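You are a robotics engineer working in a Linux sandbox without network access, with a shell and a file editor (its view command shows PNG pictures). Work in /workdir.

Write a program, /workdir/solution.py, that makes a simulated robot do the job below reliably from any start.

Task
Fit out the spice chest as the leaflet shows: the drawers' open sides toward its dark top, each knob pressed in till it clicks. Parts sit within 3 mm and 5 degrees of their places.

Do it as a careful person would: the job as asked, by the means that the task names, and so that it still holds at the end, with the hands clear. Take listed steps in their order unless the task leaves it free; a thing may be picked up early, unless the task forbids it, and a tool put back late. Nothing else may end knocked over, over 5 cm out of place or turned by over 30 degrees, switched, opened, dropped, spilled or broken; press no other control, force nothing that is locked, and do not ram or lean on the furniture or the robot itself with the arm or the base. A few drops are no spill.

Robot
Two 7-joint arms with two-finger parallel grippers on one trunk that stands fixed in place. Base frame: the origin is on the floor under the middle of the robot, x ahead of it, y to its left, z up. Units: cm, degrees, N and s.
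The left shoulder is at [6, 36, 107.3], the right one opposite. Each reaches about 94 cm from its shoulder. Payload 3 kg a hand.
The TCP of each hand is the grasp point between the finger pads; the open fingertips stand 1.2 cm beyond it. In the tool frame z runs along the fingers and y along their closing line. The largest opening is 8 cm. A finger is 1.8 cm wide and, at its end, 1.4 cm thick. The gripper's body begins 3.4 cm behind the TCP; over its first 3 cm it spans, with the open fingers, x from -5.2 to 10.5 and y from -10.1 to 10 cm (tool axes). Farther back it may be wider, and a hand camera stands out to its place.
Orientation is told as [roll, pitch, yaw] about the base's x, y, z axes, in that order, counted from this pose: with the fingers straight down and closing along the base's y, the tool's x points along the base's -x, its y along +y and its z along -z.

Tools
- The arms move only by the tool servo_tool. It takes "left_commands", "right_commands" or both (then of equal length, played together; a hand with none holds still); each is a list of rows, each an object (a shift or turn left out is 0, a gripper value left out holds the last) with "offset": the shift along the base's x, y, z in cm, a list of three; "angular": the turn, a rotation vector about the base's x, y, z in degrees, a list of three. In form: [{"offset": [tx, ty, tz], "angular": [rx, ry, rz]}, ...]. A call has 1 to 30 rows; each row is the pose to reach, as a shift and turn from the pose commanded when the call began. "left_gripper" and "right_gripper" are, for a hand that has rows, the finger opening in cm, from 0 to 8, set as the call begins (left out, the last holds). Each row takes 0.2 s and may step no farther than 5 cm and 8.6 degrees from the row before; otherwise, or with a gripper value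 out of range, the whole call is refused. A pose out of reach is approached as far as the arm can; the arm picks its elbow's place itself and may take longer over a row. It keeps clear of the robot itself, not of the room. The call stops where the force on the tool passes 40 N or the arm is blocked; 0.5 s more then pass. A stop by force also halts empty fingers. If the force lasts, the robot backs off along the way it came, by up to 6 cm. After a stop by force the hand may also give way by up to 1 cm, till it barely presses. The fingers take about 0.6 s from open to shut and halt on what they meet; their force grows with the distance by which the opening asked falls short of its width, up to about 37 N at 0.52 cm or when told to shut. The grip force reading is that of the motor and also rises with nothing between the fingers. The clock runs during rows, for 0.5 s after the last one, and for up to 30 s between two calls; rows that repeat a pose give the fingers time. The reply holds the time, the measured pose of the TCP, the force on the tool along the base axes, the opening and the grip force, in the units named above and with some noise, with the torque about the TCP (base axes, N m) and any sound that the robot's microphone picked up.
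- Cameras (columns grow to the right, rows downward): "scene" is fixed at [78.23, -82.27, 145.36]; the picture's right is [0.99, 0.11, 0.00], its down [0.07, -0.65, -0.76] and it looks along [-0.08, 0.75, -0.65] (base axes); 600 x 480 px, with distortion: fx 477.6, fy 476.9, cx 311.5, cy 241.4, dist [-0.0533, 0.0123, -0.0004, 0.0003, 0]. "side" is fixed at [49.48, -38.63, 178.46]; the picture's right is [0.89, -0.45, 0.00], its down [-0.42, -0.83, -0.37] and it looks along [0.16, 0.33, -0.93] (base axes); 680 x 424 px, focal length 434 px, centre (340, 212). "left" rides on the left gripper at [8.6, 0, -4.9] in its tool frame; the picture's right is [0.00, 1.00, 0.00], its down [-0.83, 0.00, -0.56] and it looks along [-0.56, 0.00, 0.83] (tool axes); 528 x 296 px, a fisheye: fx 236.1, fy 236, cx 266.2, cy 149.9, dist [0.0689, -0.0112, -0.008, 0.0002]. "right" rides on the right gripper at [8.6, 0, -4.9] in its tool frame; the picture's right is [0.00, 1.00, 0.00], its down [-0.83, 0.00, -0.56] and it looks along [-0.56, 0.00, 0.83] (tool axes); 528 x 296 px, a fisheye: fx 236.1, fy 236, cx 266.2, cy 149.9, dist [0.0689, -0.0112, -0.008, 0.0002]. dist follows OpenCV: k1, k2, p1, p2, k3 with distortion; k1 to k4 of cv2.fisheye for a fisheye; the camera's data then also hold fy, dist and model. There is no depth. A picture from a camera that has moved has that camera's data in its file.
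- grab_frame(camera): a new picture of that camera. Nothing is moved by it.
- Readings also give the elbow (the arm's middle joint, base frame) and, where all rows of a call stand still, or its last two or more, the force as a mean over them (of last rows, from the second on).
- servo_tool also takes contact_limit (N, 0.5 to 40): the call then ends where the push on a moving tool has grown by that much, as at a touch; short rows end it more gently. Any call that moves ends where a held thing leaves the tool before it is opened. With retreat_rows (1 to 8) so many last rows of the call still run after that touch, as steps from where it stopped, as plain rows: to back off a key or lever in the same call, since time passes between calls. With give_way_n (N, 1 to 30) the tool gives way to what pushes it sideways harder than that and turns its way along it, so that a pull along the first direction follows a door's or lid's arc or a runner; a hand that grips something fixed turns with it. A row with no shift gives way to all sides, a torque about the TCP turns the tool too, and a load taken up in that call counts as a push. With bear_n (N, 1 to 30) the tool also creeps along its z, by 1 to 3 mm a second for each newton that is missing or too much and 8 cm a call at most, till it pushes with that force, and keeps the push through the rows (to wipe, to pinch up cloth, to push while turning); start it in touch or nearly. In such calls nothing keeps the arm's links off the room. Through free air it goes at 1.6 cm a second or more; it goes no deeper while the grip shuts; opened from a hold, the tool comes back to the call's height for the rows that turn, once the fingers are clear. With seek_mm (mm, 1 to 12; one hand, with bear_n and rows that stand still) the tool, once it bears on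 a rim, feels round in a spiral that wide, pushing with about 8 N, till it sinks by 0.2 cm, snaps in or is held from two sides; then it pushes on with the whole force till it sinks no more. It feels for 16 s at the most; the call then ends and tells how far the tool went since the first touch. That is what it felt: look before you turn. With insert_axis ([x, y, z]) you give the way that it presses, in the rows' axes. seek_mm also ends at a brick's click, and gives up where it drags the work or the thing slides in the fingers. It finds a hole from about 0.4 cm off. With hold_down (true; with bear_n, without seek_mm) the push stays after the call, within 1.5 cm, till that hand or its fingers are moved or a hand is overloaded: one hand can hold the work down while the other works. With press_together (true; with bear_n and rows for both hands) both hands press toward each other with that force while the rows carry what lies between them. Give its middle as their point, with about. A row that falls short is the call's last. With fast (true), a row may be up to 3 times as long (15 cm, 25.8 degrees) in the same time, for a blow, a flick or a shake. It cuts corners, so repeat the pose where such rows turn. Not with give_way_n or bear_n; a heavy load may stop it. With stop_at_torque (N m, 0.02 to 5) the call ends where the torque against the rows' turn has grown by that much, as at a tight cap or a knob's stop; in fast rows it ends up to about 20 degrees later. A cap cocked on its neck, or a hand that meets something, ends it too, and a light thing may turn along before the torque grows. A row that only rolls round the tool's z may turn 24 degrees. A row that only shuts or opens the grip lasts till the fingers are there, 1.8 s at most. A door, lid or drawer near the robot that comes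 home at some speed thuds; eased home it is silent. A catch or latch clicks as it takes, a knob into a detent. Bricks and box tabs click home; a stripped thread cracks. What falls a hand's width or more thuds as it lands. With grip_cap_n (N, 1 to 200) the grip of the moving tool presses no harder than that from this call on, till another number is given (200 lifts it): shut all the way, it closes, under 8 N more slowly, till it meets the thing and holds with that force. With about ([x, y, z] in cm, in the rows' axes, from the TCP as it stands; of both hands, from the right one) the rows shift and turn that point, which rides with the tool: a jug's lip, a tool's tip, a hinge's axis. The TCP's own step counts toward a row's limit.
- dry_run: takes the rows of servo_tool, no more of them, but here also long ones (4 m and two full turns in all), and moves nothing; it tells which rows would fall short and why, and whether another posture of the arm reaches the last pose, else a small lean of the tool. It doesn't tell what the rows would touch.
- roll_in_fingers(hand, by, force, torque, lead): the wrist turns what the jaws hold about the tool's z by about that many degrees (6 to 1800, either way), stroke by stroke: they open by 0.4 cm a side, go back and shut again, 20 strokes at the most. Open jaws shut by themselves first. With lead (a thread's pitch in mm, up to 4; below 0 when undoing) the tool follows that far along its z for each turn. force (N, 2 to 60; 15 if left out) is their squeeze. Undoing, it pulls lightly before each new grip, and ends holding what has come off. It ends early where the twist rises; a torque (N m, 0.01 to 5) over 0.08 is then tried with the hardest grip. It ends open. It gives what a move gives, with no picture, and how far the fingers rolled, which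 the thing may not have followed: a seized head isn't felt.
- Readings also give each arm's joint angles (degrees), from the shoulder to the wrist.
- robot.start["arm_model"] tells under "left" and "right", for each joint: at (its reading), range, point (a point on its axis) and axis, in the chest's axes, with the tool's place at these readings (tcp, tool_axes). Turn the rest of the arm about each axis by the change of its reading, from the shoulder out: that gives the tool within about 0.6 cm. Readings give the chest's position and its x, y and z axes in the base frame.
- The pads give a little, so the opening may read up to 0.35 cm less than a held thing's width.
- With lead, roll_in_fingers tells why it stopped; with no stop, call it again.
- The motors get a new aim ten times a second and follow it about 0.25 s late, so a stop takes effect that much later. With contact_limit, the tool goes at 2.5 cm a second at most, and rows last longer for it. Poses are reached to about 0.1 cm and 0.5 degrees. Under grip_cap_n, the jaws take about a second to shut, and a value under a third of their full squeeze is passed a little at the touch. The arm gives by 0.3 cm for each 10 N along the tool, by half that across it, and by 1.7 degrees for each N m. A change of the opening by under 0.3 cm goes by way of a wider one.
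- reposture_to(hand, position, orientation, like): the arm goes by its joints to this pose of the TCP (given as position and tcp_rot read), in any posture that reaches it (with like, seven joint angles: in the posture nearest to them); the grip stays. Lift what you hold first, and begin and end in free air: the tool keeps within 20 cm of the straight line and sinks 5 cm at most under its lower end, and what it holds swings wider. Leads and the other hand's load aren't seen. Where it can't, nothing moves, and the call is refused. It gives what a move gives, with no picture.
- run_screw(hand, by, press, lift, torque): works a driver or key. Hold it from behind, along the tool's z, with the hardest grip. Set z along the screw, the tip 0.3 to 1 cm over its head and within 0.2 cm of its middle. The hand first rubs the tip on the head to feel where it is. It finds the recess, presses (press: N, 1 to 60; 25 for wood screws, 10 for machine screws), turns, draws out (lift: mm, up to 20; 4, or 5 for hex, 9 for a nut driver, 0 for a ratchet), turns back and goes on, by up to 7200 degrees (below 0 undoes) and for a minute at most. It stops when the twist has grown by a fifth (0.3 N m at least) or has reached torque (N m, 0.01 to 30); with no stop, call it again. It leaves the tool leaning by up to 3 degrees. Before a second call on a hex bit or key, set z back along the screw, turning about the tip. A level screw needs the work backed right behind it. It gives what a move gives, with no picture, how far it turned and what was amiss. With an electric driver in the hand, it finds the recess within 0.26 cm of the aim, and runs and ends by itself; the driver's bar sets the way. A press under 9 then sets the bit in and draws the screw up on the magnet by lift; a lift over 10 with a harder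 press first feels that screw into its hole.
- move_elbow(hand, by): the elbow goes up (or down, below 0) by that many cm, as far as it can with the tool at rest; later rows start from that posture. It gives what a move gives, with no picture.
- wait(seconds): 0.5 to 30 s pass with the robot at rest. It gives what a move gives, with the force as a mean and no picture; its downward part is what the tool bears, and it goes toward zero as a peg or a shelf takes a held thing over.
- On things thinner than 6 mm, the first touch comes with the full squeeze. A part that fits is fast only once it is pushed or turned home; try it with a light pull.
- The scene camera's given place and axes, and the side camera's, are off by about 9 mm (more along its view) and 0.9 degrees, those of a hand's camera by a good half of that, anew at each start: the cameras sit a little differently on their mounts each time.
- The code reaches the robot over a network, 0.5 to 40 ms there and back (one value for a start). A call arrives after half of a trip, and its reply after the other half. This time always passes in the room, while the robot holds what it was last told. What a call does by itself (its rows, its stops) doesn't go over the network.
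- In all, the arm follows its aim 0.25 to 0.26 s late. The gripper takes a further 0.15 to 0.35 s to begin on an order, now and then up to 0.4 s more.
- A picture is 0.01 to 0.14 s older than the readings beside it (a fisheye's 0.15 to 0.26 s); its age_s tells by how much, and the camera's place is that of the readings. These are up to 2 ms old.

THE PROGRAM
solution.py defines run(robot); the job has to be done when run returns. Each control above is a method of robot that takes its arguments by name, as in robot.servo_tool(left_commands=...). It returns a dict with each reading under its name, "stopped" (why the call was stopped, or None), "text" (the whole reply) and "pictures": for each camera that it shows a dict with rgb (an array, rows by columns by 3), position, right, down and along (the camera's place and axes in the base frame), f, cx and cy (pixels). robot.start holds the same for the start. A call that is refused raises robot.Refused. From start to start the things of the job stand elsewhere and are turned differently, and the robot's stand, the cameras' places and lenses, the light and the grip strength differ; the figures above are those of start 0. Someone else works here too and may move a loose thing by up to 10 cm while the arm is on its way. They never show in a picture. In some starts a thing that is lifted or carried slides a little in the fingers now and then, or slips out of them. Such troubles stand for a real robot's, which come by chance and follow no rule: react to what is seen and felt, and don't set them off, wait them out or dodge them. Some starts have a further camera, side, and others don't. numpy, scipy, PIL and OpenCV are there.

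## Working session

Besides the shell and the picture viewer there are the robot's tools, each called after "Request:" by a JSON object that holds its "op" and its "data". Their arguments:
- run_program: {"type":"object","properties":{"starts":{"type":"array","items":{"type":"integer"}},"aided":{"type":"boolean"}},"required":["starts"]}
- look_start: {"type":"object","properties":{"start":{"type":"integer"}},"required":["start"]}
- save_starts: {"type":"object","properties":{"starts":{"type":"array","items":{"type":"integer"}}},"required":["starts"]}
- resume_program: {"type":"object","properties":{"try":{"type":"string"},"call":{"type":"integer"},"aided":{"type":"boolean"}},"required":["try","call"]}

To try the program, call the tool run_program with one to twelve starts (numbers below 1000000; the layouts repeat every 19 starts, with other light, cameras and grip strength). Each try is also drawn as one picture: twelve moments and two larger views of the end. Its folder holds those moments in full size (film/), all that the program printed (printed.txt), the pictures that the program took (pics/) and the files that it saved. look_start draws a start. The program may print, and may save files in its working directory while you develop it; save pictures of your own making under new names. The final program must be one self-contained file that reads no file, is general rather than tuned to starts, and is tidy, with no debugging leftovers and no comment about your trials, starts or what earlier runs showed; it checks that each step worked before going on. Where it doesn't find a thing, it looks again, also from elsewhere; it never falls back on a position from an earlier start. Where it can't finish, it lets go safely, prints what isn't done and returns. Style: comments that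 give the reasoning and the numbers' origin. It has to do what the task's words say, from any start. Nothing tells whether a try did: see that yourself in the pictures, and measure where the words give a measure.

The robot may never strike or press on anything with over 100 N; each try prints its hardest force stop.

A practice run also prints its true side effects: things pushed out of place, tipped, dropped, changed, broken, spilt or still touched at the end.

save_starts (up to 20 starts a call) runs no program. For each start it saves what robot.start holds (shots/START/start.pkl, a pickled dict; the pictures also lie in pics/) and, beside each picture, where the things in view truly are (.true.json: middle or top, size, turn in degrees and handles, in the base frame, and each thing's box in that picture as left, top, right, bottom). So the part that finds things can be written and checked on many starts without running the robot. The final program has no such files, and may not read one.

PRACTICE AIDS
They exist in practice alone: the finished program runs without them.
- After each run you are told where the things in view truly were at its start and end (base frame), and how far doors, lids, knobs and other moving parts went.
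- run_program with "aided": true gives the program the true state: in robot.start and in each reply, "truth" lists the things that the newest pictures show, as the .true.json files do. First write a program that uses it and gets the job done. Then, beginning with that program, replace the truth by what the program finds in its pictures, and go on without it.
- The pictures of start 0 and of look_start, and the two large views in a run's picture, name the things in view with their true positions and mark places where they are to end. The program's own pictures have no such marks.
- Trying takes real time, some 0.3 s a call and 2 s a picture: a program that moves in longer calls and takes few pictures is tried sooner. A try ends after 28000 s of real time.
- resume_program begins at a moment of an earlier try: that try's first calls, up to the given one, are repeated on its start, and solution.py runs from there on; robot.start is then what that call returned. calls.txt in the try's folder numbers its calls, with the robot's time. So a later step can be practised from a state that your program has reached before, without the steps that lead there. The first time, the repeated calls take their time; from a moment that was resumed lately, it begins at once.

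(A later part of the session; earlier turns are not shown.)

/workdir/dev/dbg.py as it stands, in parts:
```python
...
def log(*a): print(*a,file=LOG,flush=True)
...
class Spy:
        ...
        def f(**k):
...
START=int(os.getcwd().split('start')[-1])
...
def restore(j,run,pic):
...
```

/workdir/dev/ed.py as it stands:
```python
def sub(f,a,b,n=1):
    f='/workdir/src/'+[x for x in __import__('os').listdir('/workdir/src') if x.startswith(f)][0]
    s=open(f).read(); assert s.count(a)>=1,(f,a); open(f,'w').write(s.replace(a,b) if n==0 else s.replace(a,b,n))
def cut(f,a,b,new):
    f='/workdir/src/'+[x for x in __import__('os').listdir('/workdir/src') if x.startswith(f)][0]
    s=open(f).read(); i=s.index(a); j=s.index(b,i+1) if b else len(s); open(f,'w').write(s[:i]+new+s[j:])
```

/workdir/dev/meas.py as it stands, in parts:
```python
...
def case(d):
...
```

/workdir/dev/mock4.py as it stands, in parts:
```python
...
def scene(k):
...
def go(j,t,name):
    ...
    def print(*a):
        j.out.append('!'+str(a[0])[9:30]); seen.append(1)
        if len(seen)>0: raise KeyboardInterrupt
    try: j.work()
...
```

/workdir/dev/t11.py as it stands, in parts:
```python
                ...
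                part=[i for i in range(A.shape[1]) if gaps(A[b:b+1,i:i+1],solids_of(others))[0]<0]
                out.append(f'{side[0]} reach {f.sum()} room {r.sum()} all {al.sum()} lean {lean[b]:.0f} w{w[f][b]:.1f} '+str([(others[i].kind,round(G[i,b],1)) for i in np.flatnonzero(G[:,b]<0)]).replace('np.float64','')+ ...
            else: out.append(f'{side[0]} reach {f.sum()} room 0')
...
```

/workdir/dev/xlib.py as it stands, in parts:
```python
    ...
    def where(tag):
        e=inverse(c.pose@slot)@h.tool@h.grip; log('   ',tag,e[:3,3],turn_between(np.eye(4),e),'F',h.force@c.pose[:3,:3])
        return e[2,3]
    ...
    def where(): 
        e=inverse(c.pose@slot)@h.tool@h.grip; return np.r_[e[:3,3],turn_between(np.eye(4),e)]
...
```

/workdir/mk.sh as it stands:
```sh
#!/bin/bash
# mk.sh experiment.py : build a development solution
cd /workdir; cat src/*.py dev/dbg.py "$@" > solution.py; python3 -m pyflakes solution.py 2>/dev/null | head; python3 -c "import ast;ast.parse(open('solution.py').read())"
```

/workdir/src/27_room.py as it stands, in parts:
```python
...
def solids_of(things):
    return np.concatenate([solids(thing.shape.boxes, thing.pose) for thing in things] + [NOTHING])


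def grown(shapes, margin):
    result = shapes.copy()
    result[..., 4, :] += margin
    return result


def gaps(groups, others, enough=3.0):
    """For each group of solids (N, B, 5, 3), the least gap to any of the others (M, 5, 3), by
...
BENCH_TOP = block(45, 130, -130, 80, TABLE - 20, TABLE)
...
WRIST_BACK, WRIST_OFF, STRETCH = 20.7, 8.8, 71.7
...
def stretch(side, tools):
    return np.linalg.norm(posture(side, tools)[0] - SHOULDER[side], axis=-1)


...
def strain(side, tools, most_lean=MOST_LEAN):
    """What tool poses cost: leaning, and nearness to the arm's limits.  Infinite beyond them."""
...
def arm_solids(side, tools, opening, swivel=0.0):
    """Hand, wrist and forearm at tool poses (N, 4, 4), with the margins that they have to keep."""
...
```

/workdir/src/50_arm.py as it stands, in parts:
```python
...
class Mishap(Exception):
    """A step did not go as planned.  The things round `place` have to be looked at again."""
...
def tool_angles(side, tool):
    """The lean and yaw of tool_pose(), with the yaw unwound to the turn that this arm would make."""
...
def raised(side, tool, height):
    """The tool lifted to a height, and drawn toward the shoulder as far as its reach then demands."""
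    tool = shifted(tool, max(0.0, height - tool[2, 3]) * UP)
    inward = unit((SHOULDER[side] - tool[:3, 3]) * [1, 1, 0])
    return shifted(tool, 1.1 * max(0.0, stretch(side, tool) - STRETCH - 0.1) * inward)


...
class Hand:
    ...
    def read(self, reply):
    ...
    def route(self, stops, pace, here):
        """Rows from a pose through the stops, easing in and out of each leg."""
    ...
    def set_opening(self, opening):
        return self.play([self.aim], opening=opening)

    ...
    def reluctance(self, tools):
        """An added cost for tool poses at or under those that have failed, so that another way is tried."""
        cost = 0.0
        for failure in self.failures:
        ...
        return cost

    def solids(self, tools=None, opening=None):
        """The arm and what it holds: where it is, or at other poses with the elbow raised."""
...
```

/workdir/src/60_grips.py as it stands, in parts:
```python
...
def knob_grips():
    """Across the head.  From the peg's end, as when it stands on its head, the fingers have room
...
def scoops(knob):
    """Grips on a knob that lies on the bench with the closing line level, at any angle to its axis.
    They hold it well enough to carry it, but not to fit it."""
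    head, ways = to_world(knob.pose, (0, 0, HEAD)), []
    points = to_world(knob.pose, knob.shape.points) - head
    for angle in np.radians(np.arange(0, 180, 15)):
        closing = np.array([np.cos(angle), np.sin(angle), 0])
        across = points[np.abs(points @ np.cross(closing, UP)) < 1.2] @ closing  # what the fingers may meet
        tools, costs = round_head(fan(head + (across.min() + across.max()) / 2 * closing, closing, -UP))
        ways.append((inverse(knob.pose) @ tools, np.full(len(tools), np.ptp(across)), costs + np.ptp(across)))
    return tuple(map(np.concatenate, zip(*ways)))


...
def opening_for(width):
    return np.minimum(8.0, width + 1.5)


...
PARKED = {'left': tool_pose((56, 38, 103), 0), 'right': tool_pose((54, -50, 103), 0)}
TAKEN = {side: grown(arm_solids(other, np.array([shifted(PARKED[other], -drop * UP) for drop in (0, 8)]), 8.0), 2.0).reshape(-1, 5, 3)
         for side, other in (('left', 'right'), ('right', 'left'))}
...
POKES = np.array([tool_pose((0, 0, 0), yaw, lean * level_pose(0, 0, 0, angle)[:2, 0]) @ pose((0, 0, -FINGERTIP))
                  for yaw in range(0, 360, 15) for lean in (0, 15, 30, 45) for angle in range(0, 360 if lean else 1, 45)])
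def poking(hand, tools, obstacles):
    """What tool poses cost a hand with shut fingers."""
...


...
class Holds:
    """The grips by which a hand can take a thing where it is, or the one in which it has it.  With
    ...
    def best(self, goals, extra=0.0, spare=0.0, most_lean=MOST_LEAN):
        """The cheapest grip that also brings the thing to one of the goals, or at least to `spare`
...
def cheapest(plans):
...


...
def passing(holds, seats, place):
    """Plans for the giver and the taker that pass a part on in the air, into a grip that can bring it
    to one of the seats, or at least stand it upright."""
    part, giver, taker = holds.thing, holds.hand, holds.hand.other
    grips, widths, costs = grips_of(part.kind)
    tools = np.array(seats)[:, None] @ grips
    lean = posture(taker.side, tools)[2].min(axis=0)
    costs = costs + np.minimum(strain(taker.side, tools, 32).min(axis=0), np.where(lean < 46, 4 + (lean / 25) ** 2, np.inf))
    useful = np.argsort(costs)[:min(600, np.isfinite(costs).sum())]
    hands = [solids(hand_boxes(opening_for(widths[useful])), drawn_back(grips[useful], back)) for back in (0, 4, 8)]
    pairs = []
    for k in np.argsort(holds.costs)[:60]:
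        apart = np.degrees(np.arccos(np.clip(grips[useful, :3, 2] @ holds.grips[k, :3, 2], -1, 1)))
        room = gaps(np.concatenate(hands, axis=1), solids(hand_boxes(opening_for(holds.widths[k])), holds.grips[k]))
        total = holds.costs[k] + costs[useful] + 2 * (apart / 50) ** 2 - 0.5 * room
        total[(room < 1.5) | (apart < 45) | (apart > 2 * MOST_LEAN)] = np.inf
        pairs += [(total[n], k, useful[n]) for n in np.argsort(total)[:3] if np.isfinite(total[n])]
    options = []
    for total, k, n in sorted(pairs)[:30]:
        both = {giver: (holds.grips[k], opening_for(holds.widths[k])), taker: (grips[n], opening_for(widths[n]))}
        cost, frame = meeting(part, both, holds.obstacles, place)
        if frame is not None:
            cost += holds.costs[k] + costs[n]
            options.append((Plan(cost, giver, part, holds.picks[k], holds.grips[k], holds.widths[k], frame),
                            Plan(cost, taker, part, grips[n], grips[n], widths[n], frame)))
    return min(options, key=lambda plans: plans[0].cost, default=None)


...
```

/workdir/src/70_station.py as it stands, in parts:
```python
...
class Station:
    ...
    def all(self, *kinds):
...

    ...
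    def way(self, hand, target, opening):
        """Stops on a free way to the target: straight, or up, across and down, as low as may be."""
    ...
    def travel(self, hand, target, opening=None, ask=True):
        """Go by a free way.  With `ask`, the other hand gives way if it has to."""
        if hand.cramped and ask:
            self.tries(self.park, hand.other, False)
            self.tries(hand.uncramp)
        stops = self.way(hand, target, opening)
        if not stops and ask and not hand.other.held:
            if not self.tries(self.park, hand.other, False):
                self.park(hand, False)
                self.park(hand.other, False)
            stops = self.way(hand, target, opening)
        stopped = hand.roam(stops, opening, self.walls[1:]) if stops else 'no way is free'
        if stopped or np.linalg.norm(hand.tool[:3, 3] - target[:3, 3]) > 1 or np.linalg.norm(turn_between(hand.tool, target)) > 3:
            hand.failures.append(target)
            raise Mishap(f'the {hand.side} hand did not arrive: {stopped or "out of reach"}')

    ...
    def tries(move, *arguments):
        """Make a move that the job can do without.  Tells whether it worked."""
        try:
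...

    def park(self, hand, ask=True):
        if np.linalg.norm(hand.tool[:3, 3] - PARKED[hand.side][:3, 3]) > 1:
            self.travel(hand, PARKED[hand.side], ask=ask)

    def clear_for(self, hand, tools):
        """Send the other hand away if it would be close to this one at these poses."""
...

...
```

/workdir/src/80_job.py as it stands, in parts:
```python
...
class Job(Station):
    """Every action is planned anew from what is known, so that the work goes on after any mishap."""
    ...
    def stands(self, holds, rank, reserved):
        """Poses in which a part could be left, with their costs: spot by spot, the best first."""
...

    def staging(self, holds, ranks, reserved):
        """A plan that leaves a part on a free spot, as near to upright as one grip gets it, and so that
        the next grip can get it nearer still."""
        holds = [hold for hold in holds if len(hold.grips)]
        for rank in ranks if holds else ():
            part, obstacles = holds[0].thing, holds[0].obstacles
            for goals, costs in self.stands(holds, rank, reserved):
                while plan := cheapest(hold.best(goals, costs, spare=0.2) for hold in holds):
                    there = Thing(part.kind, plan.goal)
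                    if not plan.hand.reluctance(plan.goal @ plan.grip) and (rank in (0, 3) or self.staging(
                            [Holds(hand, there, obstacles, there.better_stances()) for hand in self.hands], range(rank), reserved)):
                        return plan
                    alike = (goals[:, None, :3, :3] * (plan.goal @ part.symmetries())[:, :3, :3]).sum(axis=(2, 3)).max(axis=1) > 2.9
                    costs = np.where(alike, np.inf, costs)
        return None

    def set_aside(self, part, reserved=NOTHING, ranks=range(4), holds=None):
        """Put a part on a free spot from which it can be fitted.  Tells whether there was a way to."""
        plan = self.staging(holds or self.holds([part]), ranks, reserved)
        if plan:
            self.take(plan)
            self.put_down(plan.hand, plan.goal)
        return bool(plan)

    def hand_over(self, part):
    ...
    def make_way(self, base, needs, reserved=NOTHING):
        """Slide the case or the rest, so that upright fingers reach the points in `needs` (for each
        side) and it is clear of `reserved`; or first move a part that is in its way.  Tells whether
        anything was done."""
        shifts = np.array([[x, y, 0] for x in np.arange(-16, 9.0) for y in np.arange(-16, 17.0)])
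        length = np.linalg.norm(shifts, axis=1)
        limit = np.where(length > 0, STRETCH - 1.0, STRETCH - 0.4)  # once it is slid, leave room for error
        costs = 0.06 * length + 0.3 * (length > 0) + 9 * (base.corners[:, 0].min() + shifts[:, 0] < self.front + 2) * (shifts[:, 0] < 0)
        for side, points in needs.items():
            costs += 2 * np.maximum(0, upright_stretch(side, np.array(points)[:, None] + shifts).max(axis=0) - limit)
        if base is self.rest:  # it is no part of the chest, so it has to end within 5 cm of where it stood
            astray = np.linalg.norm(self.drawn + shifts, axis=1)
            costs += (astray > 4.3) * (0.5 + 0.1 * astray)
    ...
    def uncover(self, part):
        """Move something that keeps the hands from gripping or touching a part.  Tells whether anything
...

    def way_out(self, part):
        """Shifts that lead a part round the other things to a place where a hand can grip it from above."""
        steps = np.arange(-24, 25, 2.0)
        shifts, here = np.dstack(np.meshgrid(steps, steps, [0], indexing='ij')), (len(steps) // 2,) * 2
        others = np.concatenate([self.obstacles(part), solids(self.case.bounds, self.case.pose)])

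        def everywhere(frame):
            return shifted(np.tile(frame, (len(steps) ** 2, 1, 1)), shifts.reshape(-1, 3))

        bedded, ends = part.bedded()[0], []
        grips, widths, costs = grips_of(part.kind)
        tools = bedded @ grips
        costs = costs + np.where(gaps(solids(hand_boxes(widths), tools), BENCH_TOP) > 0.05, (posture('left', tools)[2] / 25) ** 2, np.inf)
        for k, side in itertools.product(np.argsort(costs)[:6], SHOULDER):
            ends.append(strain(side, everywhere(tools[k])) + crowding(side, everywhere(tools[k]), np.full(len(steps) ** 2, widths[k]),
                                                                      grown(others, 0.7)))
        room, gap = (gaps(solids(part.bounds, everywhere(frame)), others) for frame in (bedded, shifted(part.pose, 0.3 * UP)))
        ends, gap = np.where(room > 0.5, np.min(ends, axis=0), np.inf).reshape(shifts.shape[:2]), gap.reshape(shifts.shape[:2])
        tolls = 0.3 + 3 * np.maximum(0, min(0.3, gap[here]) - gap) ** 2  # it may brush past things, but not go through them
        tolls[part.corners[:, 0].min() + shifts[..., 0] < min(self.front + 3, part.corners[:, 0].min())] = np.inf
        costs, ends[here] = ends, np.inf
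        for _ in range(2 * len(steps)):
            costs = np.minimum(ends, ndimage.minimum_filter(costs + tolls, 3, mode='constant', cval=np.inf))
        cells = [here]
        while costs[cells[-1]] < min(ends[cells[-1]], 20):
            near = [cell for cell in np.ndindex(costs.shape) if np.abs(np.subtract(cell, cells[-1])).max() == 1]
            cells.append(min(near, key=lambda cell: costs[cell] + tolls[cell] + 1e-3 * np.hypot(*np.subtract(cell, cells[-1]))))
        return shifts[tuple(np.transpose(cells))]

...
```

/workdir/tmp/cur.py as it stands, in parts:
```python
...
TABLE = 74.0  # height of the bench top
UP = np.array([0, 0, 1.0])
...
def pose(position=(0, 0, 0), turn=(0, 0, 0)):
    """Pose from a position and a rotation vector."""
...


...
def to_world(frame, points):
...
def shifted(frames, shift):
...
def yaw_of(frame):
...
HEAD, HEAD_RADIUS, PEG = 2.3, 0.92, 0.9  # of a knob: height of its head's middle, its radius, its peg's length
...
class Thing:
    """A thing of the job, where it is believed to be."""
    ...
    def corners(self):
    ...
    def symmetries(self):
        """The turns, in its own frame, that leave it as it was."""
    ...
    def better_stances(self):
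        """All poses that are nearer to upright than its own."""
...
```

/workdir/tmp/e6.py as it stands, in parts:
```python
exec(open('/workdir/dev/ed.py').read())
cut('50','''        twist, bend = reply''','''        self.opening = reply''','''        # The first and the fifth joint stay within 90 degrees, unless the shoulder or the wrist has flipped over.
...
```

```bash
cd /workdir && cat > tmp/e.py <<'EOF'
exec(open('/workdir/dev/ed.py').read())
cut('80','    def staging(self','    def set_aside(self','''    def staging(self, holds, ranks, reserved):
        """A plan that leaves a part on a free spot, as near to upright as one grip gets it, and so that
        the next grip can get it nearer still."""
        holds = [hold for hold in holds if len(hold.grips)]
        for rank in ranks if holds else ():
            part, obstacles = holds[0].thing, holds[0].obstacles
            for goals, costs in self.stands(holds, rank, reserved):
                while plan := cheapest(hold.best(goals, costs, spare=0.2) for hold in holds):
                    if (not plan.hand.reluctance(plan.goal @ plan.grip)
                            and self.leads_on(Thing(part.kind, plan.goal), rank, obstacles, reserved)):
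                        return plan
                    alike = (goals[:, None, :3, :3] * (plan.goal @ part.symmetries())[:, :3, :3]).sum(axis=(2, 3)).max(axis=1) > 2.9
                    costs = np.where(alike, np.inf, costs)
        return None

    def leads_on(self, part, rank, obstacles, reserved):
        """Whether a part left in a stance of this rank could be got into a better one.  A board or
        drawer that is left as it is turned may yet be handed over."""
        if rank == 0 or rank == 3 and part.kind != 'knob':
            return True
        ends = part.better_stances() if rank < 3 else None
        return bool(self.staging([Holds(hand, part, obstacles, ends) for hand in self.hands], range(rank), reserved))

''')
EOF
python3 tmp/e.py; sed -i 's/if len(seen)>0: raise/if len(seen)>2: raise/' dev/mock4.py; cat > tmp/t.py <<'EOF'
import sys; ks=eval(sys.argv[1]); sys.argv=sys.argv[:1]
exec(open('/workdir/dev/mock4.py').read())
for k in ks:
    j,t=scene(k); print(k,t.middle,'case',j.case.middle,round(yaw_of(j.case.pose)),'rest',j.rest.middle)
    fixed=np.concatenate([solids_of(j.all('rest','rack')),j.walls])
    print(' grips w/o case',[len(Holds(h,t,fixed).grips) for h in j.hands],'scoops',[len(Holds(h,t,fixed,ways=scoops(t)).grips) for h in j.hands],'case grips',[len(Holds(h,j.case,j.obstacles(j.case)).grips) for h in j.hands])
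    sl=j.slide; L=[]
    def slide(b,r,s): L.append(s[:2]); return sl(b,r,s)
    j.slide=slide; print(' uncover',j.uncover(t),len(L),L[:3])
EOF
python3 tmp/t.py "[1,16,22,25,61,73,9]"
```

```text
1 [88.114  3.798 75.5  ] case [70.571  2.396 78.075] -128 rest [79.   22.1  75.25]
 grips w/o case [4, 0] scoops [0, 0] case grips [16, 17]
 uncover False 0 []
16 [ 90.399 -10.876  74.766] case [70.843 -3.844 78.075] -146 rest [79.   20.5  75.25]
 grips w/o case [0, 0] scoops [0, 5] case grips [12, 25]
 uncover False 0 []
22 [ 91.521 -11.315  74.766] case [69.84  -6.621 78.075] -148 rest [83.6  34.3  75.25]
 grips w/o case [0, 0] scoops [0, 0] case grips [12, 28]
 uncover False 0 []
25 [88.051 -7.481 75.5  ] case [68.818 -8.999 78.075] -102 rest [77.4  28.5  75.25]
 grips w/o case [0, 11] scoops [0, 0] case grips [20, 24]
 uncover False 0 []
61 [82.537 -0.188 75.5  ] case [69.859  0.27  78.075] 62 rest [83.5  23.3  75.25]
 grips w/o case [34, 42] scoops [0, 0] case grips [10, 14]
 uncover False 0 []
73 [ 85.376 -10.089  75.5  ] case [70.478 -5.358 78.075] -83 rest [79.   20.5  75.25]
 grips w/o case [0, 65] scoops [0, 7] case grips [22, 25]
 uncover False 0 []
9 [ 93.566 -13.352  75.5  ] case [72.342 -5.546 78.075] 37 rest [77.1  38.9  75.25]
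 grips w/o case [0, 0] scoops [0, 0] case grips [6, 16]
 uncover False 0 []
```

```bash
cd /workdir && cat > tmp/e.py <<'EOF'
exec(open('/workdir/dev/ed.py').read())
sub('80',"for x in np.arange(-16, 9.0) for y in np.arange(-16, 17.0)])","for x in np.arange(-16, 9.0) for y in np.arange(-24, 25.0)])")
cut('80','''        options = []
        for hand in self.hands:
            holds, touches''','''    def way_out(''','''        ways = scoops(part) if part.kind == 'knob' and not part.upright else None
        options = []
        for hand in self.hands:
            holds, touches = Holds(hand, part, fixed, ways=ways), shifted(POKES, part.top + 0.6 * UP)
            costs = np.r_[holds.costs, (12 if ways else 5) + poking(hand, touches, fixed)]
            arms = arm_solids(hand.side, np.concatenate([part.pose @ holds.picks, touches]),
                              np.r_[opening_for(holds.widths), np.zeros(len(touches))])[np.isfinite(costs)]
            blocks = np.array([gaps(arms, solids_of([thing]), 0.1) < 0 for thing in movable]).T
            options += zip(costs[np.isfinite(costs)] + blocks @ trouble, arms, map(tuple, blocks), itertools.repeat(hand))
        tried = set()
        for _, arm, blocked, hand in sorted(options, key=lambda option: option[0]):
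            if (blocked, hand) not in tried and len(tried) < 6 and any(blocked):
                tried.add((blocked, hand))
                for thing in itertools.compress(movable, blocked):
                    if self.make_way(thing, {}, grown(arm, 1.5)) if thing is self.case else self.set_aside(thing, arm, [0]):
                        return True
        return False

''')
sub('60','''    """Grips on a knob that lies on the bench with the closing line level, at any angle to its axis.
    They hold it well enough to carry it, but not to fit it."""
    head, ways = to_world(knob.pose, (0, 0, HEAD)), []
''','''    """Grips on a fallen knob with the closing line level, at whatever angle that is to its axis.
    They hold it well enough to carry it, but not to fit it."""
    head, ways = to_world(knob.pose, (0, 0, HEAD)), []
    head[2] = max(head[2], TABLE + HEAD_RADIUS)  # as in knob_grips(), if it stands on its head
''')
EOF
python3 tmp/e.py; for i in 0 1; do (timeout 560 python3 dev/mock4.py "[1,8,9,16,21,22,25,33,38,40,46,54,61,64,73,80,81,82,83,84,85,86,87,88,89,90,91,92,93,94,95,96,97,98,99][$i::2]" > tmp/m4_$i.txt 2>&1 &) ; done; sleep 170; cat tmp/m4_?.txt | sort -k2n | cut -c1-170
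```

```text
OK 1 [88. 4.] head cpu5 Lc ~case[1,-19] Lk45°(8.9) >[61,4 x115] nw Lk5°(4.7) >[63,5 x76] nw Lk46°(11.5) >[76,18] Rk30°(5.1) 
FAIL 8 [89. 10.] lie-87 cpu7 Rc ~case[0,-13] Lk37°S3.0(16.1) >[69,7 x76] Rk31°(9.6) !the right hand did no !the right hand did no !the right hand did no 
FAIL 9 [ 94. -13.] head cpu22 !no grip gets the knob !no grip gets the knob !no grip gets the knob 
FAIL 16 [ 90. -11.] lie108 cpu31 !no grip gets the knob !no grip gets the knob !no grip gets the knob 
FAIL 21 [95. 27.] head cpu26 !no grip gets the knob !no grip gets the knob !no grip gets the knob 
OK 22 [ 92. -11.] lie19 cpu5 Lc ~case[0,17] drag[-9. -8.] Rk7° >[77,-21 x76] nw Rk31°(6.1) 
OK 25 [88. -7.] head cpu4 Lc(3.2) ~case[0,-19] Rk45°(6.9) >[71,-7 y115] nw Rk3°(6.2) >[68,-5 y76] nw Rk39°(8.0) 
OK 33 [57. -8.] head cpu29 Lc ~case[3,6] Rk23°(6.1) >[60,-15 x115] nw Rk18° >[65,-19 x76] nw Rk31°(7.3) 
OK 38 [77. 12.] lie-5 cpu4 Lk8°S2.2(11.8) >[60,-25 x76] nw Rk >[60,-25 x76] Rk46°(9.3) nw 
FAIL 40 [58. 24.] lie-164 cpu3 Rk31°(7.0) !the right hand did no !the right hand did no !the right hand did no 
OK 46 [92. 17.] lie106 cpu18 drag[-1. -2.] drag[-5. -4.] Lc ~case[-3,0] Lc ~case[-1,-3] Rc(3.3) ~case[0,-6] drag[-8. -2.] Lk >[67,1 x76] Rk31°(7.7) nw 
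FAIL 54 [95. 43.] lie-9 cpu21 !no grip gets the knob !no grip gets the knob !no grip gets the knob 
OK 64 [58. 11.] lie20 cpu20 RkS2.8(7.2) >[61,-23 x76] nw Lk29°(6.0) >[63,-24 x115] Rk25°(5.5) >[63,-24 x76] Lk31°(6.9) 
OK 80 [68. 22.] lie-72 cpu1 Lk15°S3.0(7.9) >[61,4 x76] nw Rk46°(10.1) 
OK 82 [67. 43.] lie-127 cpu0 Lk31°(10.2) 
OK 84 [67. 36.] lie-102 cpu1 Lk1° >[75,36 x76] Lk46°(9.5) 
OK 86 [94. 25.] lie132 cpu1 Lk45°S2.2(16.2) >[61,12 x76] Rk31°(6.9) nw 
OK 88 [ 65. -12.] lie-47 cpu5 Rk22°S3.0(8.7) >[60,-19 x76] nw Rk1° >[65,-25 x76] nw Lk31°(6.7) 
OK 90 [ 71. -16.] lie-132 cpu2 RkS2.3(5.4) >[60,-21 x76] nw Rk31°(6.7) 
OK 92 [77. 11.] lie-14 cpu3 Lk7°S2.9(10.7) >[60,-23 x76] nw Rk14°(3.7) >[60,-27 x76] nw Rk31°(6.6) 
OK 94 [68. 22.] lie-128 cpu2 Lk7° >[76,21 x76] nw Lk31°(7.3) 
OK 96 [ 73. -15.] lie-166 cpu3 Rk22°S3.0(8.0) >[60,-19 x76] nw Rk7° >[63,-22 x76] Rk46°(10.3) 
FAIL 98 [95. 27.] lie23 cpu21 !no grip gets the knob !no grip gets the knob !no grip gets the knob 
```

```bash
cd /workdir && cat tmp/m4_?.txt | sort -k2n | awk '$2>80 && $2%2==1 || $2==61 || $2==73' | cut -c1-170; cat > tmp/t.py <<'EOF'
import sys; ks=eval(sys.argv[1]); sys.argv=sys.argv[:1]
exec(open('/workdir/dev/mock4.py').read())
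import traceback
for k in ks:
    j,t=scene(k); builtins.print(k,t.middle,'case',j.case.middle,round(yaw_of(j.case.pose)))
    tr=j.travel
    def travel(h,T,*a,**kw):
        try: return tr(h,T,*a,**kw)
        except Mishap as m:
            builtins.print('  ',m,[f.name for f in traceback.extract_stack()[-4:-1]],h.tool[:3,3].round(),tool_angles(h.side,h.tool).round(),'->',T[:3,3].round(),tool_angles(h.side,T).round(),'other',h.other.tool[:3,3].round(),h.held is not None)
            fixed=np.concatenate([j.obstacles()[:-len(j.walls)],BENCH_TOP]); arm=h.other.solids()[0]
            for ht in (0,88,97,104):
                a,b=raised(h.side,h.aim,ht),raised(h.side,T,ht); body=h.solids([a]+h.route([b],.4,a)); builtins.print('     ',ht,gaps(body,fixed).min().round(1),(gaps(body,arm)-1.8).min().round(1),gaps(body,j.walls).min().round(1))
            raise
    j.travel=travel; go(j,t,k)
EOF
python3 tmp/t.py "[40,8]" | cut -c1-230
```

```text
40 [58.158 24.128 74.766] case [71.644 -0.693 78.075] 159
   the right hand did not arrive: no way is free ['advance', 'fit_one', 'insert'] [57. 24. 78.] [  8. -30. 195.] -> [66. -5. 86.] [44.  7. 99.] other [ 56.  38. 103.] True
      0 -1.6 1.2 3.0
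      88 1.3 -1.3 3.0
      97 3.0 -4.7 3.0
      104 3.0 -6.5 3.0
   the right hand did not arrive: no way is free ['advance', 'fit_one', 'insert'] [57. 24. 78.] [  8. -30. 195.] -> [66. -5. 86.] [ 42. -16.  69.] other [ 56.  38. 103.] True
      0 -1.5 1.2 3.0
      88 1.7 -1.1 3.0
      97 3.0 -4.7 3.0
      104 3.0 -6.5 3.0
   the right hand did not arrive: no way is free ['advance', 'fit_one', 'insert'] [57. 24. 78.] [  8. -30. 195.] -> [66. -4. 86.] [-16. -42. -21.] other [ 56.  38. 103.] True
      0 -0.7 1.2 3.0
      88 1.5 -1.3 3.0
      97 3.0 -5.3 3.0
      104 3.0 -6.7 3.0
FAIL 40 [58. 24.] lie-164 cpu2 Rk31°(7.0) !the right hand did no !the right hand did no !the right hand did no 
8 [89.235  9.771 74.766] case [69.648  2.854 78.075] -65
   the right hand did not arrive: no way is free ['advance', 'fit_one', 'insert'] [67.  9. 78.] [-21. -23. 137.] -> [ 64. -13.  86.] [ 19. -41.  25.] other [ 56.  38. 103.] True
      0 -2.0 1.2 3.0
      88 1.3 -0.2 3.0
      97 3.0 0.7 3.0
      104 3.0 -0.1 3.0
   the right hand did not arrive: no way is free ['advance', 'fit_one', 'insert'] [67.  9. 78.] [-21. -23. 137.] -> [ 64. -13.  86.] [ 37. -26.  55.] other [ 56.  38. 103.] True
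      0 -2.1 1.2 3.0
      88 1.4 -0.2 3.0
      97 3.0 0.7 3.0
      104 3.0 -0.1 3.0
   the right hand did not arrive: no way is free ['advance', 'fit_one', 'insert'] [67.  9. 78.] [-21. -23. 137.] -> [ 64. -12.  86.] [ -4. -45.  -5.] other [ 56.  38. 103.] True
      0 -2.0 1.2 3.0
      88 1.2 -0.2 3.0
      97 3.0 0.7 3.0
      104 3.0 -0.1 3.0
FAIL 8 [89. 10.] lie-87 cpu4 Rc ~case[0,-13] Lk37°S3.0(16.1) >[69,7 x76] Rk31°(9.6) !the right hand did no !the right hand did no !the right hand did no 
```

```bash
cd /workdir && cat tmp/m4_?.txt | sort -k2n | awk '$2>80 && $2%2==1 || $2==61 || $2==73' | cut -c1-170; pgrep -f mock4 | wc -l; sed -i 's/for ht in (0,88,97,104):/for ht in (90,94,97,100):/; s/a,b=raised(h.side,h.aim,ht),raised(h.side,T,ht); body=h.solids(\[a\]+h.route(\[b\],.4,a)); builtins.print(.*/a,b=raised(h.side,h.aim,ht),raised(h.side,T,ht); builtins.print("   ",ht,[(gaps(body,fixed)[[0,-1]].round(1),gaps(body,fixed).min().round(1),(gaps(body,arm)-1.8).min().round(1)) for p,q in ((h.aim,a),(a,b),(b,T)) for body in [h.solids([p]+h.route([q],.4,p))]])/' tmp/t.py; python3 tmp/t.py "[8,40]" | sed 's/np.float64//g; s/array//g' | cut -c1-230 | awk 'NR<7 || (NR>17 && NR<24)'
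```

```text
FAIL 61 [83. -0.] head cpu113 !no grip gets the knob !no grip gets the knob !no grip gets the knob 
2
8 [89.235  9.771 74.766] case [69.648  2.854 78.075] -65
   the right hand did not arrive: no way is free ['advance', 'fit_one', 'insert'] [67.  9. 78.] [-21. -23. 137.] -> [ 64. -13.  86.] [ 19. -41.  25.] other [ 56.  38. 103.] True
    90 [(([2., 3.]), (2.0), (-0.2)), (([3., 3.]), (3.0), (-0.2)), (([3., 2.]), (2.0), (1.2))]
    94 [(([2., 3.]), (2.0), (-0.2)), (([3., 3.]), (3.0), (-0.2)), (([3., 2.]), (2.0), (1.2))]
    97 [(([2., 3.]), (2.0), (-0.2)), (([3., 3.]), (3.0), (0.7)), (([3., 2.]), (2.0), (1.2))]
    100 [(([2., 3.]), (2.0), (-0.2)), (([3., 3.]), (3.0), (0.9)), (([3., 2.]), (2.0), (1.2))]
40 [58.158 24.128 74.766] case [71.644 -0.693 78.075] 159
   the right hand did not arrive: no way is free ['advance', 'fit_one', 'insert'] [57. 24. 78.] [  8. -30. 195.] -> [66. -5. 86.] [44.  7. 99.] other [ 56.  38. 103.] True
    90 [(([1.2, 3. ]), (1.2), (-1.7)), (([3., 3.]), (3.0), (-1.8)), (([3. , 1.6]), (1.6), (1.2))]
    94 [(([1.2, 3. ]), (1.2), (-3.7)), (([3., 3.]), (3.0), (-3.7)), (([3. , 1.6]), (1.6), (1.2))]
    97 [(([1.2, 3. ]), (1.2), (-3.9)), (([3., 3.]), (3.0), (-4.7)), (([3. , 1.6]), (1.6), (1.2))]
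    100 [(([1.2, 3. ]), (1.2), (-4.5)), (([3., 3.]), (3.0), (-5.7)), (([3. , 1.6]), (1.6), (1.2))]
```

```bash
cd /workdir && pkill -f mock4; cat > tmp/e.py <<'EOF'
exec(open('/workdir/dev/ed.py').read())
sub('70','''        if not stops and ask and not hand.other.held:
            if not self.tries(self.park, hand.other, False):
                self.park(hand, False)
                self.park(hand.other, False)
            stops = self.way(hand, target, opening)
''','''        for higher in (0, 14):
            if not stops and ask and not hand.other.held:
                if not self.tries(self.park, hand.other, False, higher):
                    self.park(hand, False)
                    self.park(hand.other, False, higher)
                stops = self.way(hand, target, opening)
''')
sub('70','''    def park(self, hand, ask=True):
        if np.linalg.norm(hand.tool[:3, 3] - PARKED[hand.side][:3, 3]) > 1:
            self.travel(hand, PARKED[hand.side], ask=ask)
''','''    def park(self, hand, ask=True, higher=0):
        target = shifted(PARKED[hand.side], higher * UP)
        if np.linalg.norm((hand.tool - target)[:3, 3]) > 1:
            self.travel(hand, target, ask=ask)
''')
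EOF
python3 tmp/e.py; (timeout 300 python3 dev/mock4.py "[8,40]" > tmp/m4_0.txt 2>&1 &); cat > tmp/t.py <<'EOF'
import sys; ks=eval(sys.argv[1]); sys.argv=sys.argv[:1]
exec(open('/workdir/dev/mock4.py').read())
for k in ks:
    j,t=scene(k); print(k,t.middle,'case',j.case.middle,round(yaw_of(j.case.pose)),'rest',j.rest.middle)
    fixed=np.concatenate([solids_of(j.all('rest','rack')),j.walls])
    print(' grips w/o case',[len(Holds(h,t,fixed).grips) for h in j.hands],'scoops',[len(Holds(h,t,fixed,ways=scoops(t)).grips) for h in j.hands],'case grips',[len(Holds(h,j.case,j.obstacles(j.case)).grips) for h in j.hands])
    print(' grips',[len(h.grips) for h in j.holds([t])],'scoops',[len(Holds(h,t,j.obstacles(t),ways=scoops(t)).grips) for h in j.hands])
    sl=j.slide; L=[]
    def slide(b,r,s): L.append(s[:2]); return sl(b,r,s)
    mw=j.make_way
    def make_way(b,n,res):
        r=mw(b,n,res); print('  mw',res[0,3],res[0,2].round(2),r,len(L),'gap now',gaps(solids(b.bounds,b.pose)[None],res)); return r
    j.slide=slide; j.make_way=make_way; print(' uncover',j.uncover(t),len(L),L[:3])
EOF
python3 tmp/t.py "[61,73,16]"; cat tmp/m4_0.txt
```

```text
61 [82.537 -0.188 75.5  ] case [69.859  0.27  78.075] 62 rest [83.5  23.3  75.25]
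 grips w/o case [34, 42] scoops [37, 40] case grips [10, 14]
 grips [0, 0] scoops [0, 0]
  mw [80.83  -1.173 79.678] [ 0.33  0.19 -0.92] False 0 gap now [-9.537]
  mw [80.83   0.797 79.678] [ 0.33 -0.19 -0.92] False 0 gap now [-7.666]
 uncover False 0 []
73 [ 85.376 -10.089  75.5  ] case [70.478 -5.358 78.075] -83 rest [79.   20.5  75.25]
 grips w/o case [0, 65] scoops [0, 69] case grips [22, 25]
 grips [0, 0] scoops [0, 0]
  mw [ 83.669 -11.075  79.678] [ 0.33  0.19 -0.92] False 0 gap now [-6.666]
 uncover False 0 []
16 [ 90.399 -10.876  74.766] case [70.843 -3.844 78.075] -146 rest [79.   20.5  75.25]
 grips w/o case [0, 0] scoops [0, 5] case grips [12, 25]
 grips [0, 0] scoops [0, 0]
  mw [ 87.321 -10.876  79.219] [ 0.61  0.   -0.79] False 0 gap now [-7.002]
 uncover False 0 []
OK 8 [89. 10.] lie-87 cpu6 Rc ~case[0,-13] Lk37°S3.0(16.1) >[69,7 x76] Rk31°(9.6) 
OK 40 [58. 24.] lie-164 cpu1 Rk31°(7.0) 
```

```bash
cd /workdir && sed -i 's/for y in np.arange(-24, 25.0)\])/for y in np.arange(-30, 31.0)])/' src/80_job.py && for i in 0 1; do (timeout 560 python3 dev/mock4.py "([16,61,73]+list(range(81,130)))[$i::2]" > tmp/m4_$i.txt 2>&1 &) ; done; sleep 280; cat tmp/m4_?.txt | sort -k2n | cut -c1-170 | awk '$2<80 || /FAIL|drag|!|Err/'; cat tmp/m4_?.txt | wc -l
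```

```text
FAIL 16 [ 90. -11.] lie108 cpu39 !no grip gets the knob !no grip gets the knob !no grip gets the knob 
FAIL 61 [83. -0.] head cpu211 !no grip gets the knob !no grip gets the knob !no grip gets the knob 
OK 73 [ 85. -10.] head cpu5 Rc(3.3) ~case[-1,-27] Rk23°(5.2) >[71,-9 x115] nw Rk18° >[73,-11 x76] nw Rk31°(6.1) 
OK 89 [95. 40.] head cpu2 drag[-13.   0.] Lk31°(7.4) 
FAIL 91 [93. 10.] head cpu16 !no grip gets the knob !no grip gets the knob !no grip gets the knob 
FAIL 98 [95. 27.] lie23 cpu31 !no grip gets the knob !no grip gets the knob !no grip gets the knob 
OK 103 [84. 12.] head cpu4 Lc ~case[0,-5] drag[-4. -4.] Lk6°(3.8) >[76,5 x76] nw Lk39°(8.9) >[77,18] nw Lk15° 
FAIL 118 [91. -9.] lie108 cpu27 !no grip gets the knob !no grip gets the knob !no grip gets the knob 
OK 126 [93. 17.] lie-134 cpu4 Lc ~case[0,-9] drag[-11.   4.] Lk31°(6.4) 
39
```

```bash
cd /workdir && python3 tmp/t.py "[61,16,118]"; cat > tmp/t2.py <<'EOF'
import sys; sys.argv=sys.argv[:1]
exec(open('/workdir/dev/mock4.py').read())
for k in (61,16,118):
    j,t=scene(k); fixed=np.concatenate([solids_of(j.all('rest','rack')),j.walls])
    shifts=np.array([[x,y,0] for x in np.arange(-16,9.) for y in np.arange(-30,31.)]); b=j.case
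    shifts=shifts[(b.corners[:,0].min()+shifts[:,0]>=j.front+2)|(shifts[:,0]>=0)]
    ends=solids(b.bounds,shifted(np.tile(b.pose,(len(shifts),1,1)),shifts)); ok=gaps(ends,fixed)>.5
    for h in j.hands:
        H=Holds(h,t,fixed,ways=scoops(t))
        if not len(H.grips): continue
        A=arm_solids(h.side,t.pose@H.picks,opening_for(H.widths)); out=[]
        for a,c in zip(A,H.costs):
            r=[]
            for g in (2,1):
                f=ok&(gaps(ends,a)>g); r.append(shifts[f][np.linalg.norm(shifts[f],axis=1).argmin()][:2].tolist() if f.any() else None)
            out.append((round(c,1),r))
        print(k,h.side,sorted(out,key=lambda o:o[0])[:12:2])
EOF
python3 tmp/t2.py | sed 's/np.float64//g; s/\.0//g'
```

```text
61 [82.537 -0.188 75.5  ] case [69.859  0.27  78.075] 62 rest [83.5  23.3  75.25]
 grips w/o case [34, 42] scoops [37, 40] case grips [10, 14]
 grips [0, 0] scoops [0, 0]
  mw [80.83  -1.173 79.678] [ 0.33  0.19 -0.92] False 0 gap now [-9.537]
  mw [80.83   0.797 79.678] [ 0.33 -0.19 -0.92] False 0 gap now [-7.666]
 uncover False 0 []
16 [ 90.399 -10.876  74.766] case [70.843 -3.844 78.075] -146 rest [79.   20.5  75.25]
 grips w/o case [0, 0] scoops [0, 5] case grips [12, 25]
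 grips [0, 0] scoops [0, 0]
  mw [ 87.321 -10.876  79.219] [ 0.61  0.   -0.79] False 0 gap now [-7.002]
 uncover False 0 []
118 [91.347 -9.092 74.766] case [72.668  2.253 78.075] -80 rest [83.5  23.3  75.25]
 grips w/o case [0, 0] scoops [0, 0] case grips [23, 22]
 grips [0, 0] scoops [0, 0]
  mw [87.387 -9.092 80.274] [ 0.71 -0.   -0.71] False 0 gap now [-5.582]
 uncover False 0 []
61 left [((4.1), [[0, -19], [0, -18]]), ((4.2), [[0, -19], [-1, -17]]), ((4.3), [[-1, -21], [0, -20]]), ((4.4), [[0, -22], [0, -21]]), ((4.6), [[0, -21], [-1, -19]]), ((4.8), [[0, -19], [0, -18]])]
61 right [((4), [[0, -21], [0, -20]]), ((4.2), [[0, -23], [0, -22]]), ((4.3), [[-1, -21], [0, -20]]), ((4.4), [[0, -23], [0, -21]]), ((4.6), [[5, -26], [1, -23]]), ((4.7), [[-1, -20], [-1, -19]])]
16 right [((7.8), [None, [4, -30]]), ((8.6), [[2, -29], [2, -27]]), ((9.5), [None, None])]
```

```bash
cd /workdir && pkill -f mock4; ls dev; grep -l INJECT dev/*.py | head -3; cat $(grep -l INJECT dev/*.py | head -1) | head -50; for r in 026_start100 026_start103 026_start105 026_start107; do echo $r; grep -B3 -m1 "advance knob" runs/$r/log.txt | cut -c1-100; grep -B30 -m1 "advance knob" runs/$r/log.txt | grep " pic " | tail -1; done
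```

```text
L.py
audit.py
base.py
cam0.py
col.py
dbg.py
dims.py
drops0.pkl
drops1.pkl
e2.py
e3.py
e4.py
ed.py
edges.pkl
ev.sh
faces.py
grab.py
inj.py
layouts.pkl
lg.sh
lib.py
m1.py
m1b.py
meas.py
mock.py
mock.sh
mock2.py
mock3.py
mock4.py
mounts.pkl
plotl.py
raw.py
rawcrop.py
rp.py
show.py
t1.py
t10.py
t11.py
t12.py
t13.py
t14.py
t15.py
t16.py
t17.py
t18.py
t19.py
t2.py
t20.py
t21.py
t22.py
t23.py
t24.py
t25.py
t26.py
t27.py
t3.py
t30.py
t31.py
t32.py
t33.py
t4.py
t5.py
t6.py
t7.py
t8.py
t9.py
unused.py
v1.py
v2.py
x1.py
x2.py
x3.py
x4.py
x5.py
x6.py
x7.py
xlib.py
dev/inj.py
RNG=np.random.default_rng(START)
DROPS={'lower shelf':[1],'upper shelf':[1],'divider':[1,1],'small drawer':[0,1,0,1],'wide drawer':[1],'knob':[1,0,1,0,1]}
SEEN=set(); _ins=Job.insert; _play=Hand.play; Hand.armed=False
def ins(s,h,place):
    t=h.held; n=sum(x.home for x in s.all(t.kind))
    if (t.kind,n) not in SEEN: SEEN.add((t.kind,n)); h.armed=DROPS[t.kind][n]
    return _ins(s,h,place)
def play(s,poses,opening=None,**o):
    if s.armed and s.held and not o:
        s.armed=False; k=min(int(RNG.integers(0,6)),max(0,len(poses)-4)); t=s.held; log('INJECT',t.kind,k,len(poses))
        if k: _play(s,poses[:k])
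        s.held=None; _play(s,poses[k:k+5],opening=min(8,s.width+1)); s.held=t; s.width=99
        s.read(s.reply)
    return _play(s,poses,opening,**o)
Job.insert=ins; Hand.play=play
026_start100
#534 766.2 r n11 {'t_limit': 8} [76.73 -1.08 82.96] [ 0.  -7.8 90.2] F [ 0.2  0.6 -0.4] o 0.01 ["sto
#535 766.9 r n1  [76.54 -1.01 87.  ] [ 0.  -7.8 90.2] F [ 0.9  0.5 -0.9] o 0.01 
<< press right wide drawer@[76.8 -1.  78.2] =  
>> advance knob
#527 pic 91 left
026_start103
#451 667.1 r n11 {'t_limit': 8} [76.82 -2.48 82.84] [  0.   -0.4 -71.6] F [0.1 0.3 0.8] o 0.0 ["stop
#452 667.9 r n1  [76.87 -2.34 86.85] [  0.   -0.4 -71.7] F [ 0.1 -0.5 -0.4] o 0.0 
<< press right wide drawer@[76.9 -2.4 78.2] =  
>> advance knob
#444 pic 74 left
026_start105
#467 684.1 r n11 {'t_limit': 8} [69.57 -2.73 82.81] [  -0.1   -0.2 -172.6] F [-0.7  0.2  0.3] o 0.0 
#468 684.8 r n1  [69.51 -2.8  86.66] [  -0.1   -0.2 -172.6] F [ 0.9 -0.6 -0.5] o 0.0 
<< press right wide drawer@[69.5 -2.8 78.2] =  
>> advance knob
#460 pic 86 left
026_start107
#482 704.5 r n12 {'t_limit': 8} [75.82  1.51 82.94] [ 0.2 -7.7 79.8] F [-0.5 -0.7 -0.7] o 0.01 ["sto
#483 705.2 r n1  [75.62  1.52 86.84] [ 0.2 -7.7 79.8] F [-0.9 -0.2 -1. ] o 0.01 
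<< press right wide drawer@[75.9  1.7 78.2] =  
>> advance knob
#475 pic 88 left
```

```bash
cd /workdir && cat > dev/knobs.py <<'EOF'
FROM={100:('026_start100',92),103:('026_start103',75),105:('026_start105',87),107:('026_start107',89)}
def prepare(j): restore(j,*FROM[START])
RNG=np.random.default_rng(START+SEED); SEEN=set(); _ins=Job.insert
def ins(s,h,place):
    t=h.held; n=sum(x.home for x in s.all('knob'))
    if n in SEEN: return _ins(s,h,place)
    SEEN.add(n)
    for _ in range(4000):
        p=np.array([RNG.uniform(57,91),RNG.uniform(-20,42),TABLE+RNG.uniform(4,8)]); k=Thing('knob',pose((p[0],p[1],TABLE)))
        g=gaps(solids(k.bounds,k.pose)[None],np.concatenate([s.obstacles(t),solids(s.case.bounds,s.case.pose)]),9)[0]
        if not (1.2<g<3.5 if n%2==0 else g>2 and 85<p[0]): continue
        T=shifted(POKES,p+2*UP); c=strain(h.side,T)+np.where(gaps(h.solids(T),np.concatenate([s.obstacles(),TAKEN[h.side]]))>1,0,np.inf)+np.where(stretch(h.side,shifted(T,4*UP))>STRETCH,np.inf,0)
        if np.isfinite(c.min()) and s.way(h,T[c.argmin()],None): break
    log('INJECT',n,p); s.clear_for(h,[T[c.argmin()]]); s.travel(h,T[c.argmin()]); h.held=None; h.set_opening(4); t.pose=k.pose; t.lost=True
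    raise Mishap('dropped on purpose',t.middle)
Job.insert=ins
EOF
echo SEED=0 > tmp/seed.py; ./mk.sh tmp/seed.py dev/knobs.py
```

```text
(no output)
```

Request:
{"op": "resume_program", "data": {"try": "026_start103", "call": 452}}

```text
start 103: the program ran to its end; ended at 2540 s after 1069 calls; force stops 0; side effects: none; picture: runs/029_start103/film.png
truly, at the start (base frame, cm): spice chest case middle [72.0, -3.6, 78.1], turned 108.0 degrees; one-groove shelf middle [86.6, 20.9, 78.2], turned -94.0 degrees; two-groove shelf middle [80.7, 21.3, 78.2], turned -94.0 degrees; divider middle [74.9, 25.0, 78.2], turned -94.0 degrees; divider middle [74.4, 18.4, 78.2], turned -94.0 degrees; wide drawer middle [62.2, -33.4, 77.5], turned -114.0 degrees; small drawer middle [83.3, -23.7, 77.5], turned -93.0 degrees; small drawer middle [73.9, -43.7, 77.5], turned -136.0 degrees; small drawer middle [90.1, -29.2, 77.5], turned -93.0 degrees; small drawer middle [76.8, -33.6, 77.5], turned -149.0 degrees; drawer knob middle [57.0, 35.9, 75.5], turned -129.0 degrees; drawer knob middle [70.3, 33.5, 75.5], turned -69.0 degrees; drawer knob middle [54.7, 8.2, 75.5], turned -63.0 degrees; drawer knob middle [89.6, 6.2, 75.5], turned 88.0 degrees; drawer knob middle [65.7, 23.8, 74.8], turned 83.0 degrees; knob rack middle [60.6, 21.9, 74.9], turned -95.0 degrees
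truly, at the end (base frame, cm): spice chest case middle [70.5, -14.7, 78.1], turned 108.0 degrees; one-groove shelf middle [73.1, -13.8, 78.1], turned 108.0 degrees; two-groove shelf middle [68.0, -15.6, 78.1], turned -72.0 degrees; divider middle [65.4, -16.4, 78.1], turned -162.0 degrees; divider middle [70.5, -14.7, 78.1], turned -161.0 degrees; wide drawer middle [75.6, -13.0, 78.1], turned 108.0 degrees; small drawer middle [66.6, -20.2, 78.1], turned 108.0 degrees; small drawer middle [69.2, -11.0, 78.1], turned 108.0 degrees; small drawer middle [64.2, -12.6, 78.1], turned 109.0 degrees; small drawer middle [71.8, -18.4, 78.1], turned 108.0 degrees; drawer knob middle [105.7, 28.8, 74.8], turned 143.0 degrees; drawer knob middle [66.6, -20.2, 82.2], turned -86.0 degrees; drawer knob middle [69.2, -11.0, 82.2], turned 2.0 degrees; drawer knob middle [64.2, -12.6, 82.2], turned 113.0 degrees; drawer knob middle [71.8, -18.4, 82.2], turned 8.0 degrees; knob rack middle [60.6, 21.9, 74.9], turned -95.0 degrees
Trouble: dropped on purpose.
Trouble: dropped on purpose.
Trouble: the knob is not where it was.
Trouble: dropped on purpose.
Trouble: something is under the knob.
Trouble: dropped on purpose.
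Trouble: the knob is not where it was.
Trouble: no grip gets the knob to its place.
Trouble: the knob is not to be seen.
Trouble: the knob is not where it was.
Trouble: the knob is not to be seen.
Trouble: no grip gets the knob to its place.
Trouble: the knob is not to be seen.
Trouble: the fingers did not get the knob.
Trouble: the knob is not to be seen.
Not fitted: knob.
```

Request:
{"op": "resume_program", "data": {"try": "026_start105", "call": 468}}

```text
start 105: the program ran to its end; ended at 1452 s after 365 calls; force stops 0; side effects: chest knob3 on the floor; picture: runs/030_start105/film.png
truly, at the start (base frame, cm): spice chest case middle [73.6, 2.3, 78.1], turned 7.0 degrees; one-groove shelf middle [86.1, 36.5, 78.2], turned -80.0 degrees; two-groove shelf middle [80.2, 35.5, 78.2], turned -80.0 degrees; divider middle [73.7, 37.7, 78.2], turned -80.0 degrees; divider middle [74.8, 31.2, 78.2], turned -80.0 degrees; wide drawer middle [57.6, -14.7, 77.5], turned -90.0 degrees; small drawer middle [79.9, -30.0, 77.5], turned -154.0 degrees; small drawer middle [68.7, -16.2, 77.5], turned 107.0 degrees; small drawer middle [66.4, -31.2, 77.5], turned 144.0 degrees; small drawer middle [93.5, -21.1, 77.5], turned 136.0 degrees; drawer knob middle [57.6, 40.7, 75.5], turned -111.0 degrees; drawer knob middle [90.2, 16.3, 75.5], turned 0.0 degrees; drawer knob middle [67.9, 20.2, 75.5], turned 151.0 degrees; drawer knob middle [78.5, 48.5, 75.5], turned 128.0 degrees; drawer knob middle [72.9, 47.6, 75.5], turned 12.0 degrees
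truly, at the end (base frame, cm): spice chest case middle [68.8, 2.5, 78.1], turned 7.0 degrees; one-groove shelf middle [69.2, -0.2, 78.1], turned 7.0 degrees; two-groove shelf middle [68.5, 5.2, 78.1], turned -173.0 degrees; divider middle [68.2, 7.8, 78.1], turned -83.0 degrees; divider middle [68.9, 2.5, 78.1], turned -83.0 degrees; wide drawer middle [66.0, -44.2, 77.5], turned -180.0 degrees; small drawer middle [64.3, 7.4, 78.1], turned 7.0 degrees; small drawer middle [65.0, 2.1, 78.1], turned 7.0 degrees; small drawer middle [72.8, 2.9, 78.1], turned 7.0 degrees; small drawer middle [72.1, 8.3, 78.1], turned 7.0 degrees; drawer knob middle [65.0, 2.1, 82.2], turned -116.0 degrees; drawer knob middle [90.8, -3.8, 74.8], turned 146.0 degrees; drawer knob middle [72.1, 8.3, 82.2], turned -117.0 degrees; drawer knob middle [50.3, 25.1, 0.8], turned -90.0 degrees; drawer knob middle [64.3, 7.4, 82.2], turned -123.0 degrees; knob rack middle [63.0, 35.5, 74.9], turned -90.0 degrees
Trouble: dropped on purpose.
Trouble: dropped on purpose.
Trouble: dropped on purpose.
Trouble: dropped on purpose.
Trouble: no grip gets the knob to its place.
Trouble: no grip gets the knob to its place.
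Trouble: no grip gets the knob to its place.
Trouble: no grip gets the knob to its place.
Trouble: no grip gets the knob to its place.
Trouble: no grip gets the knob to its place.
Trouble: no grip gets the knob to its place.
Not fitted: knob, knob.
```

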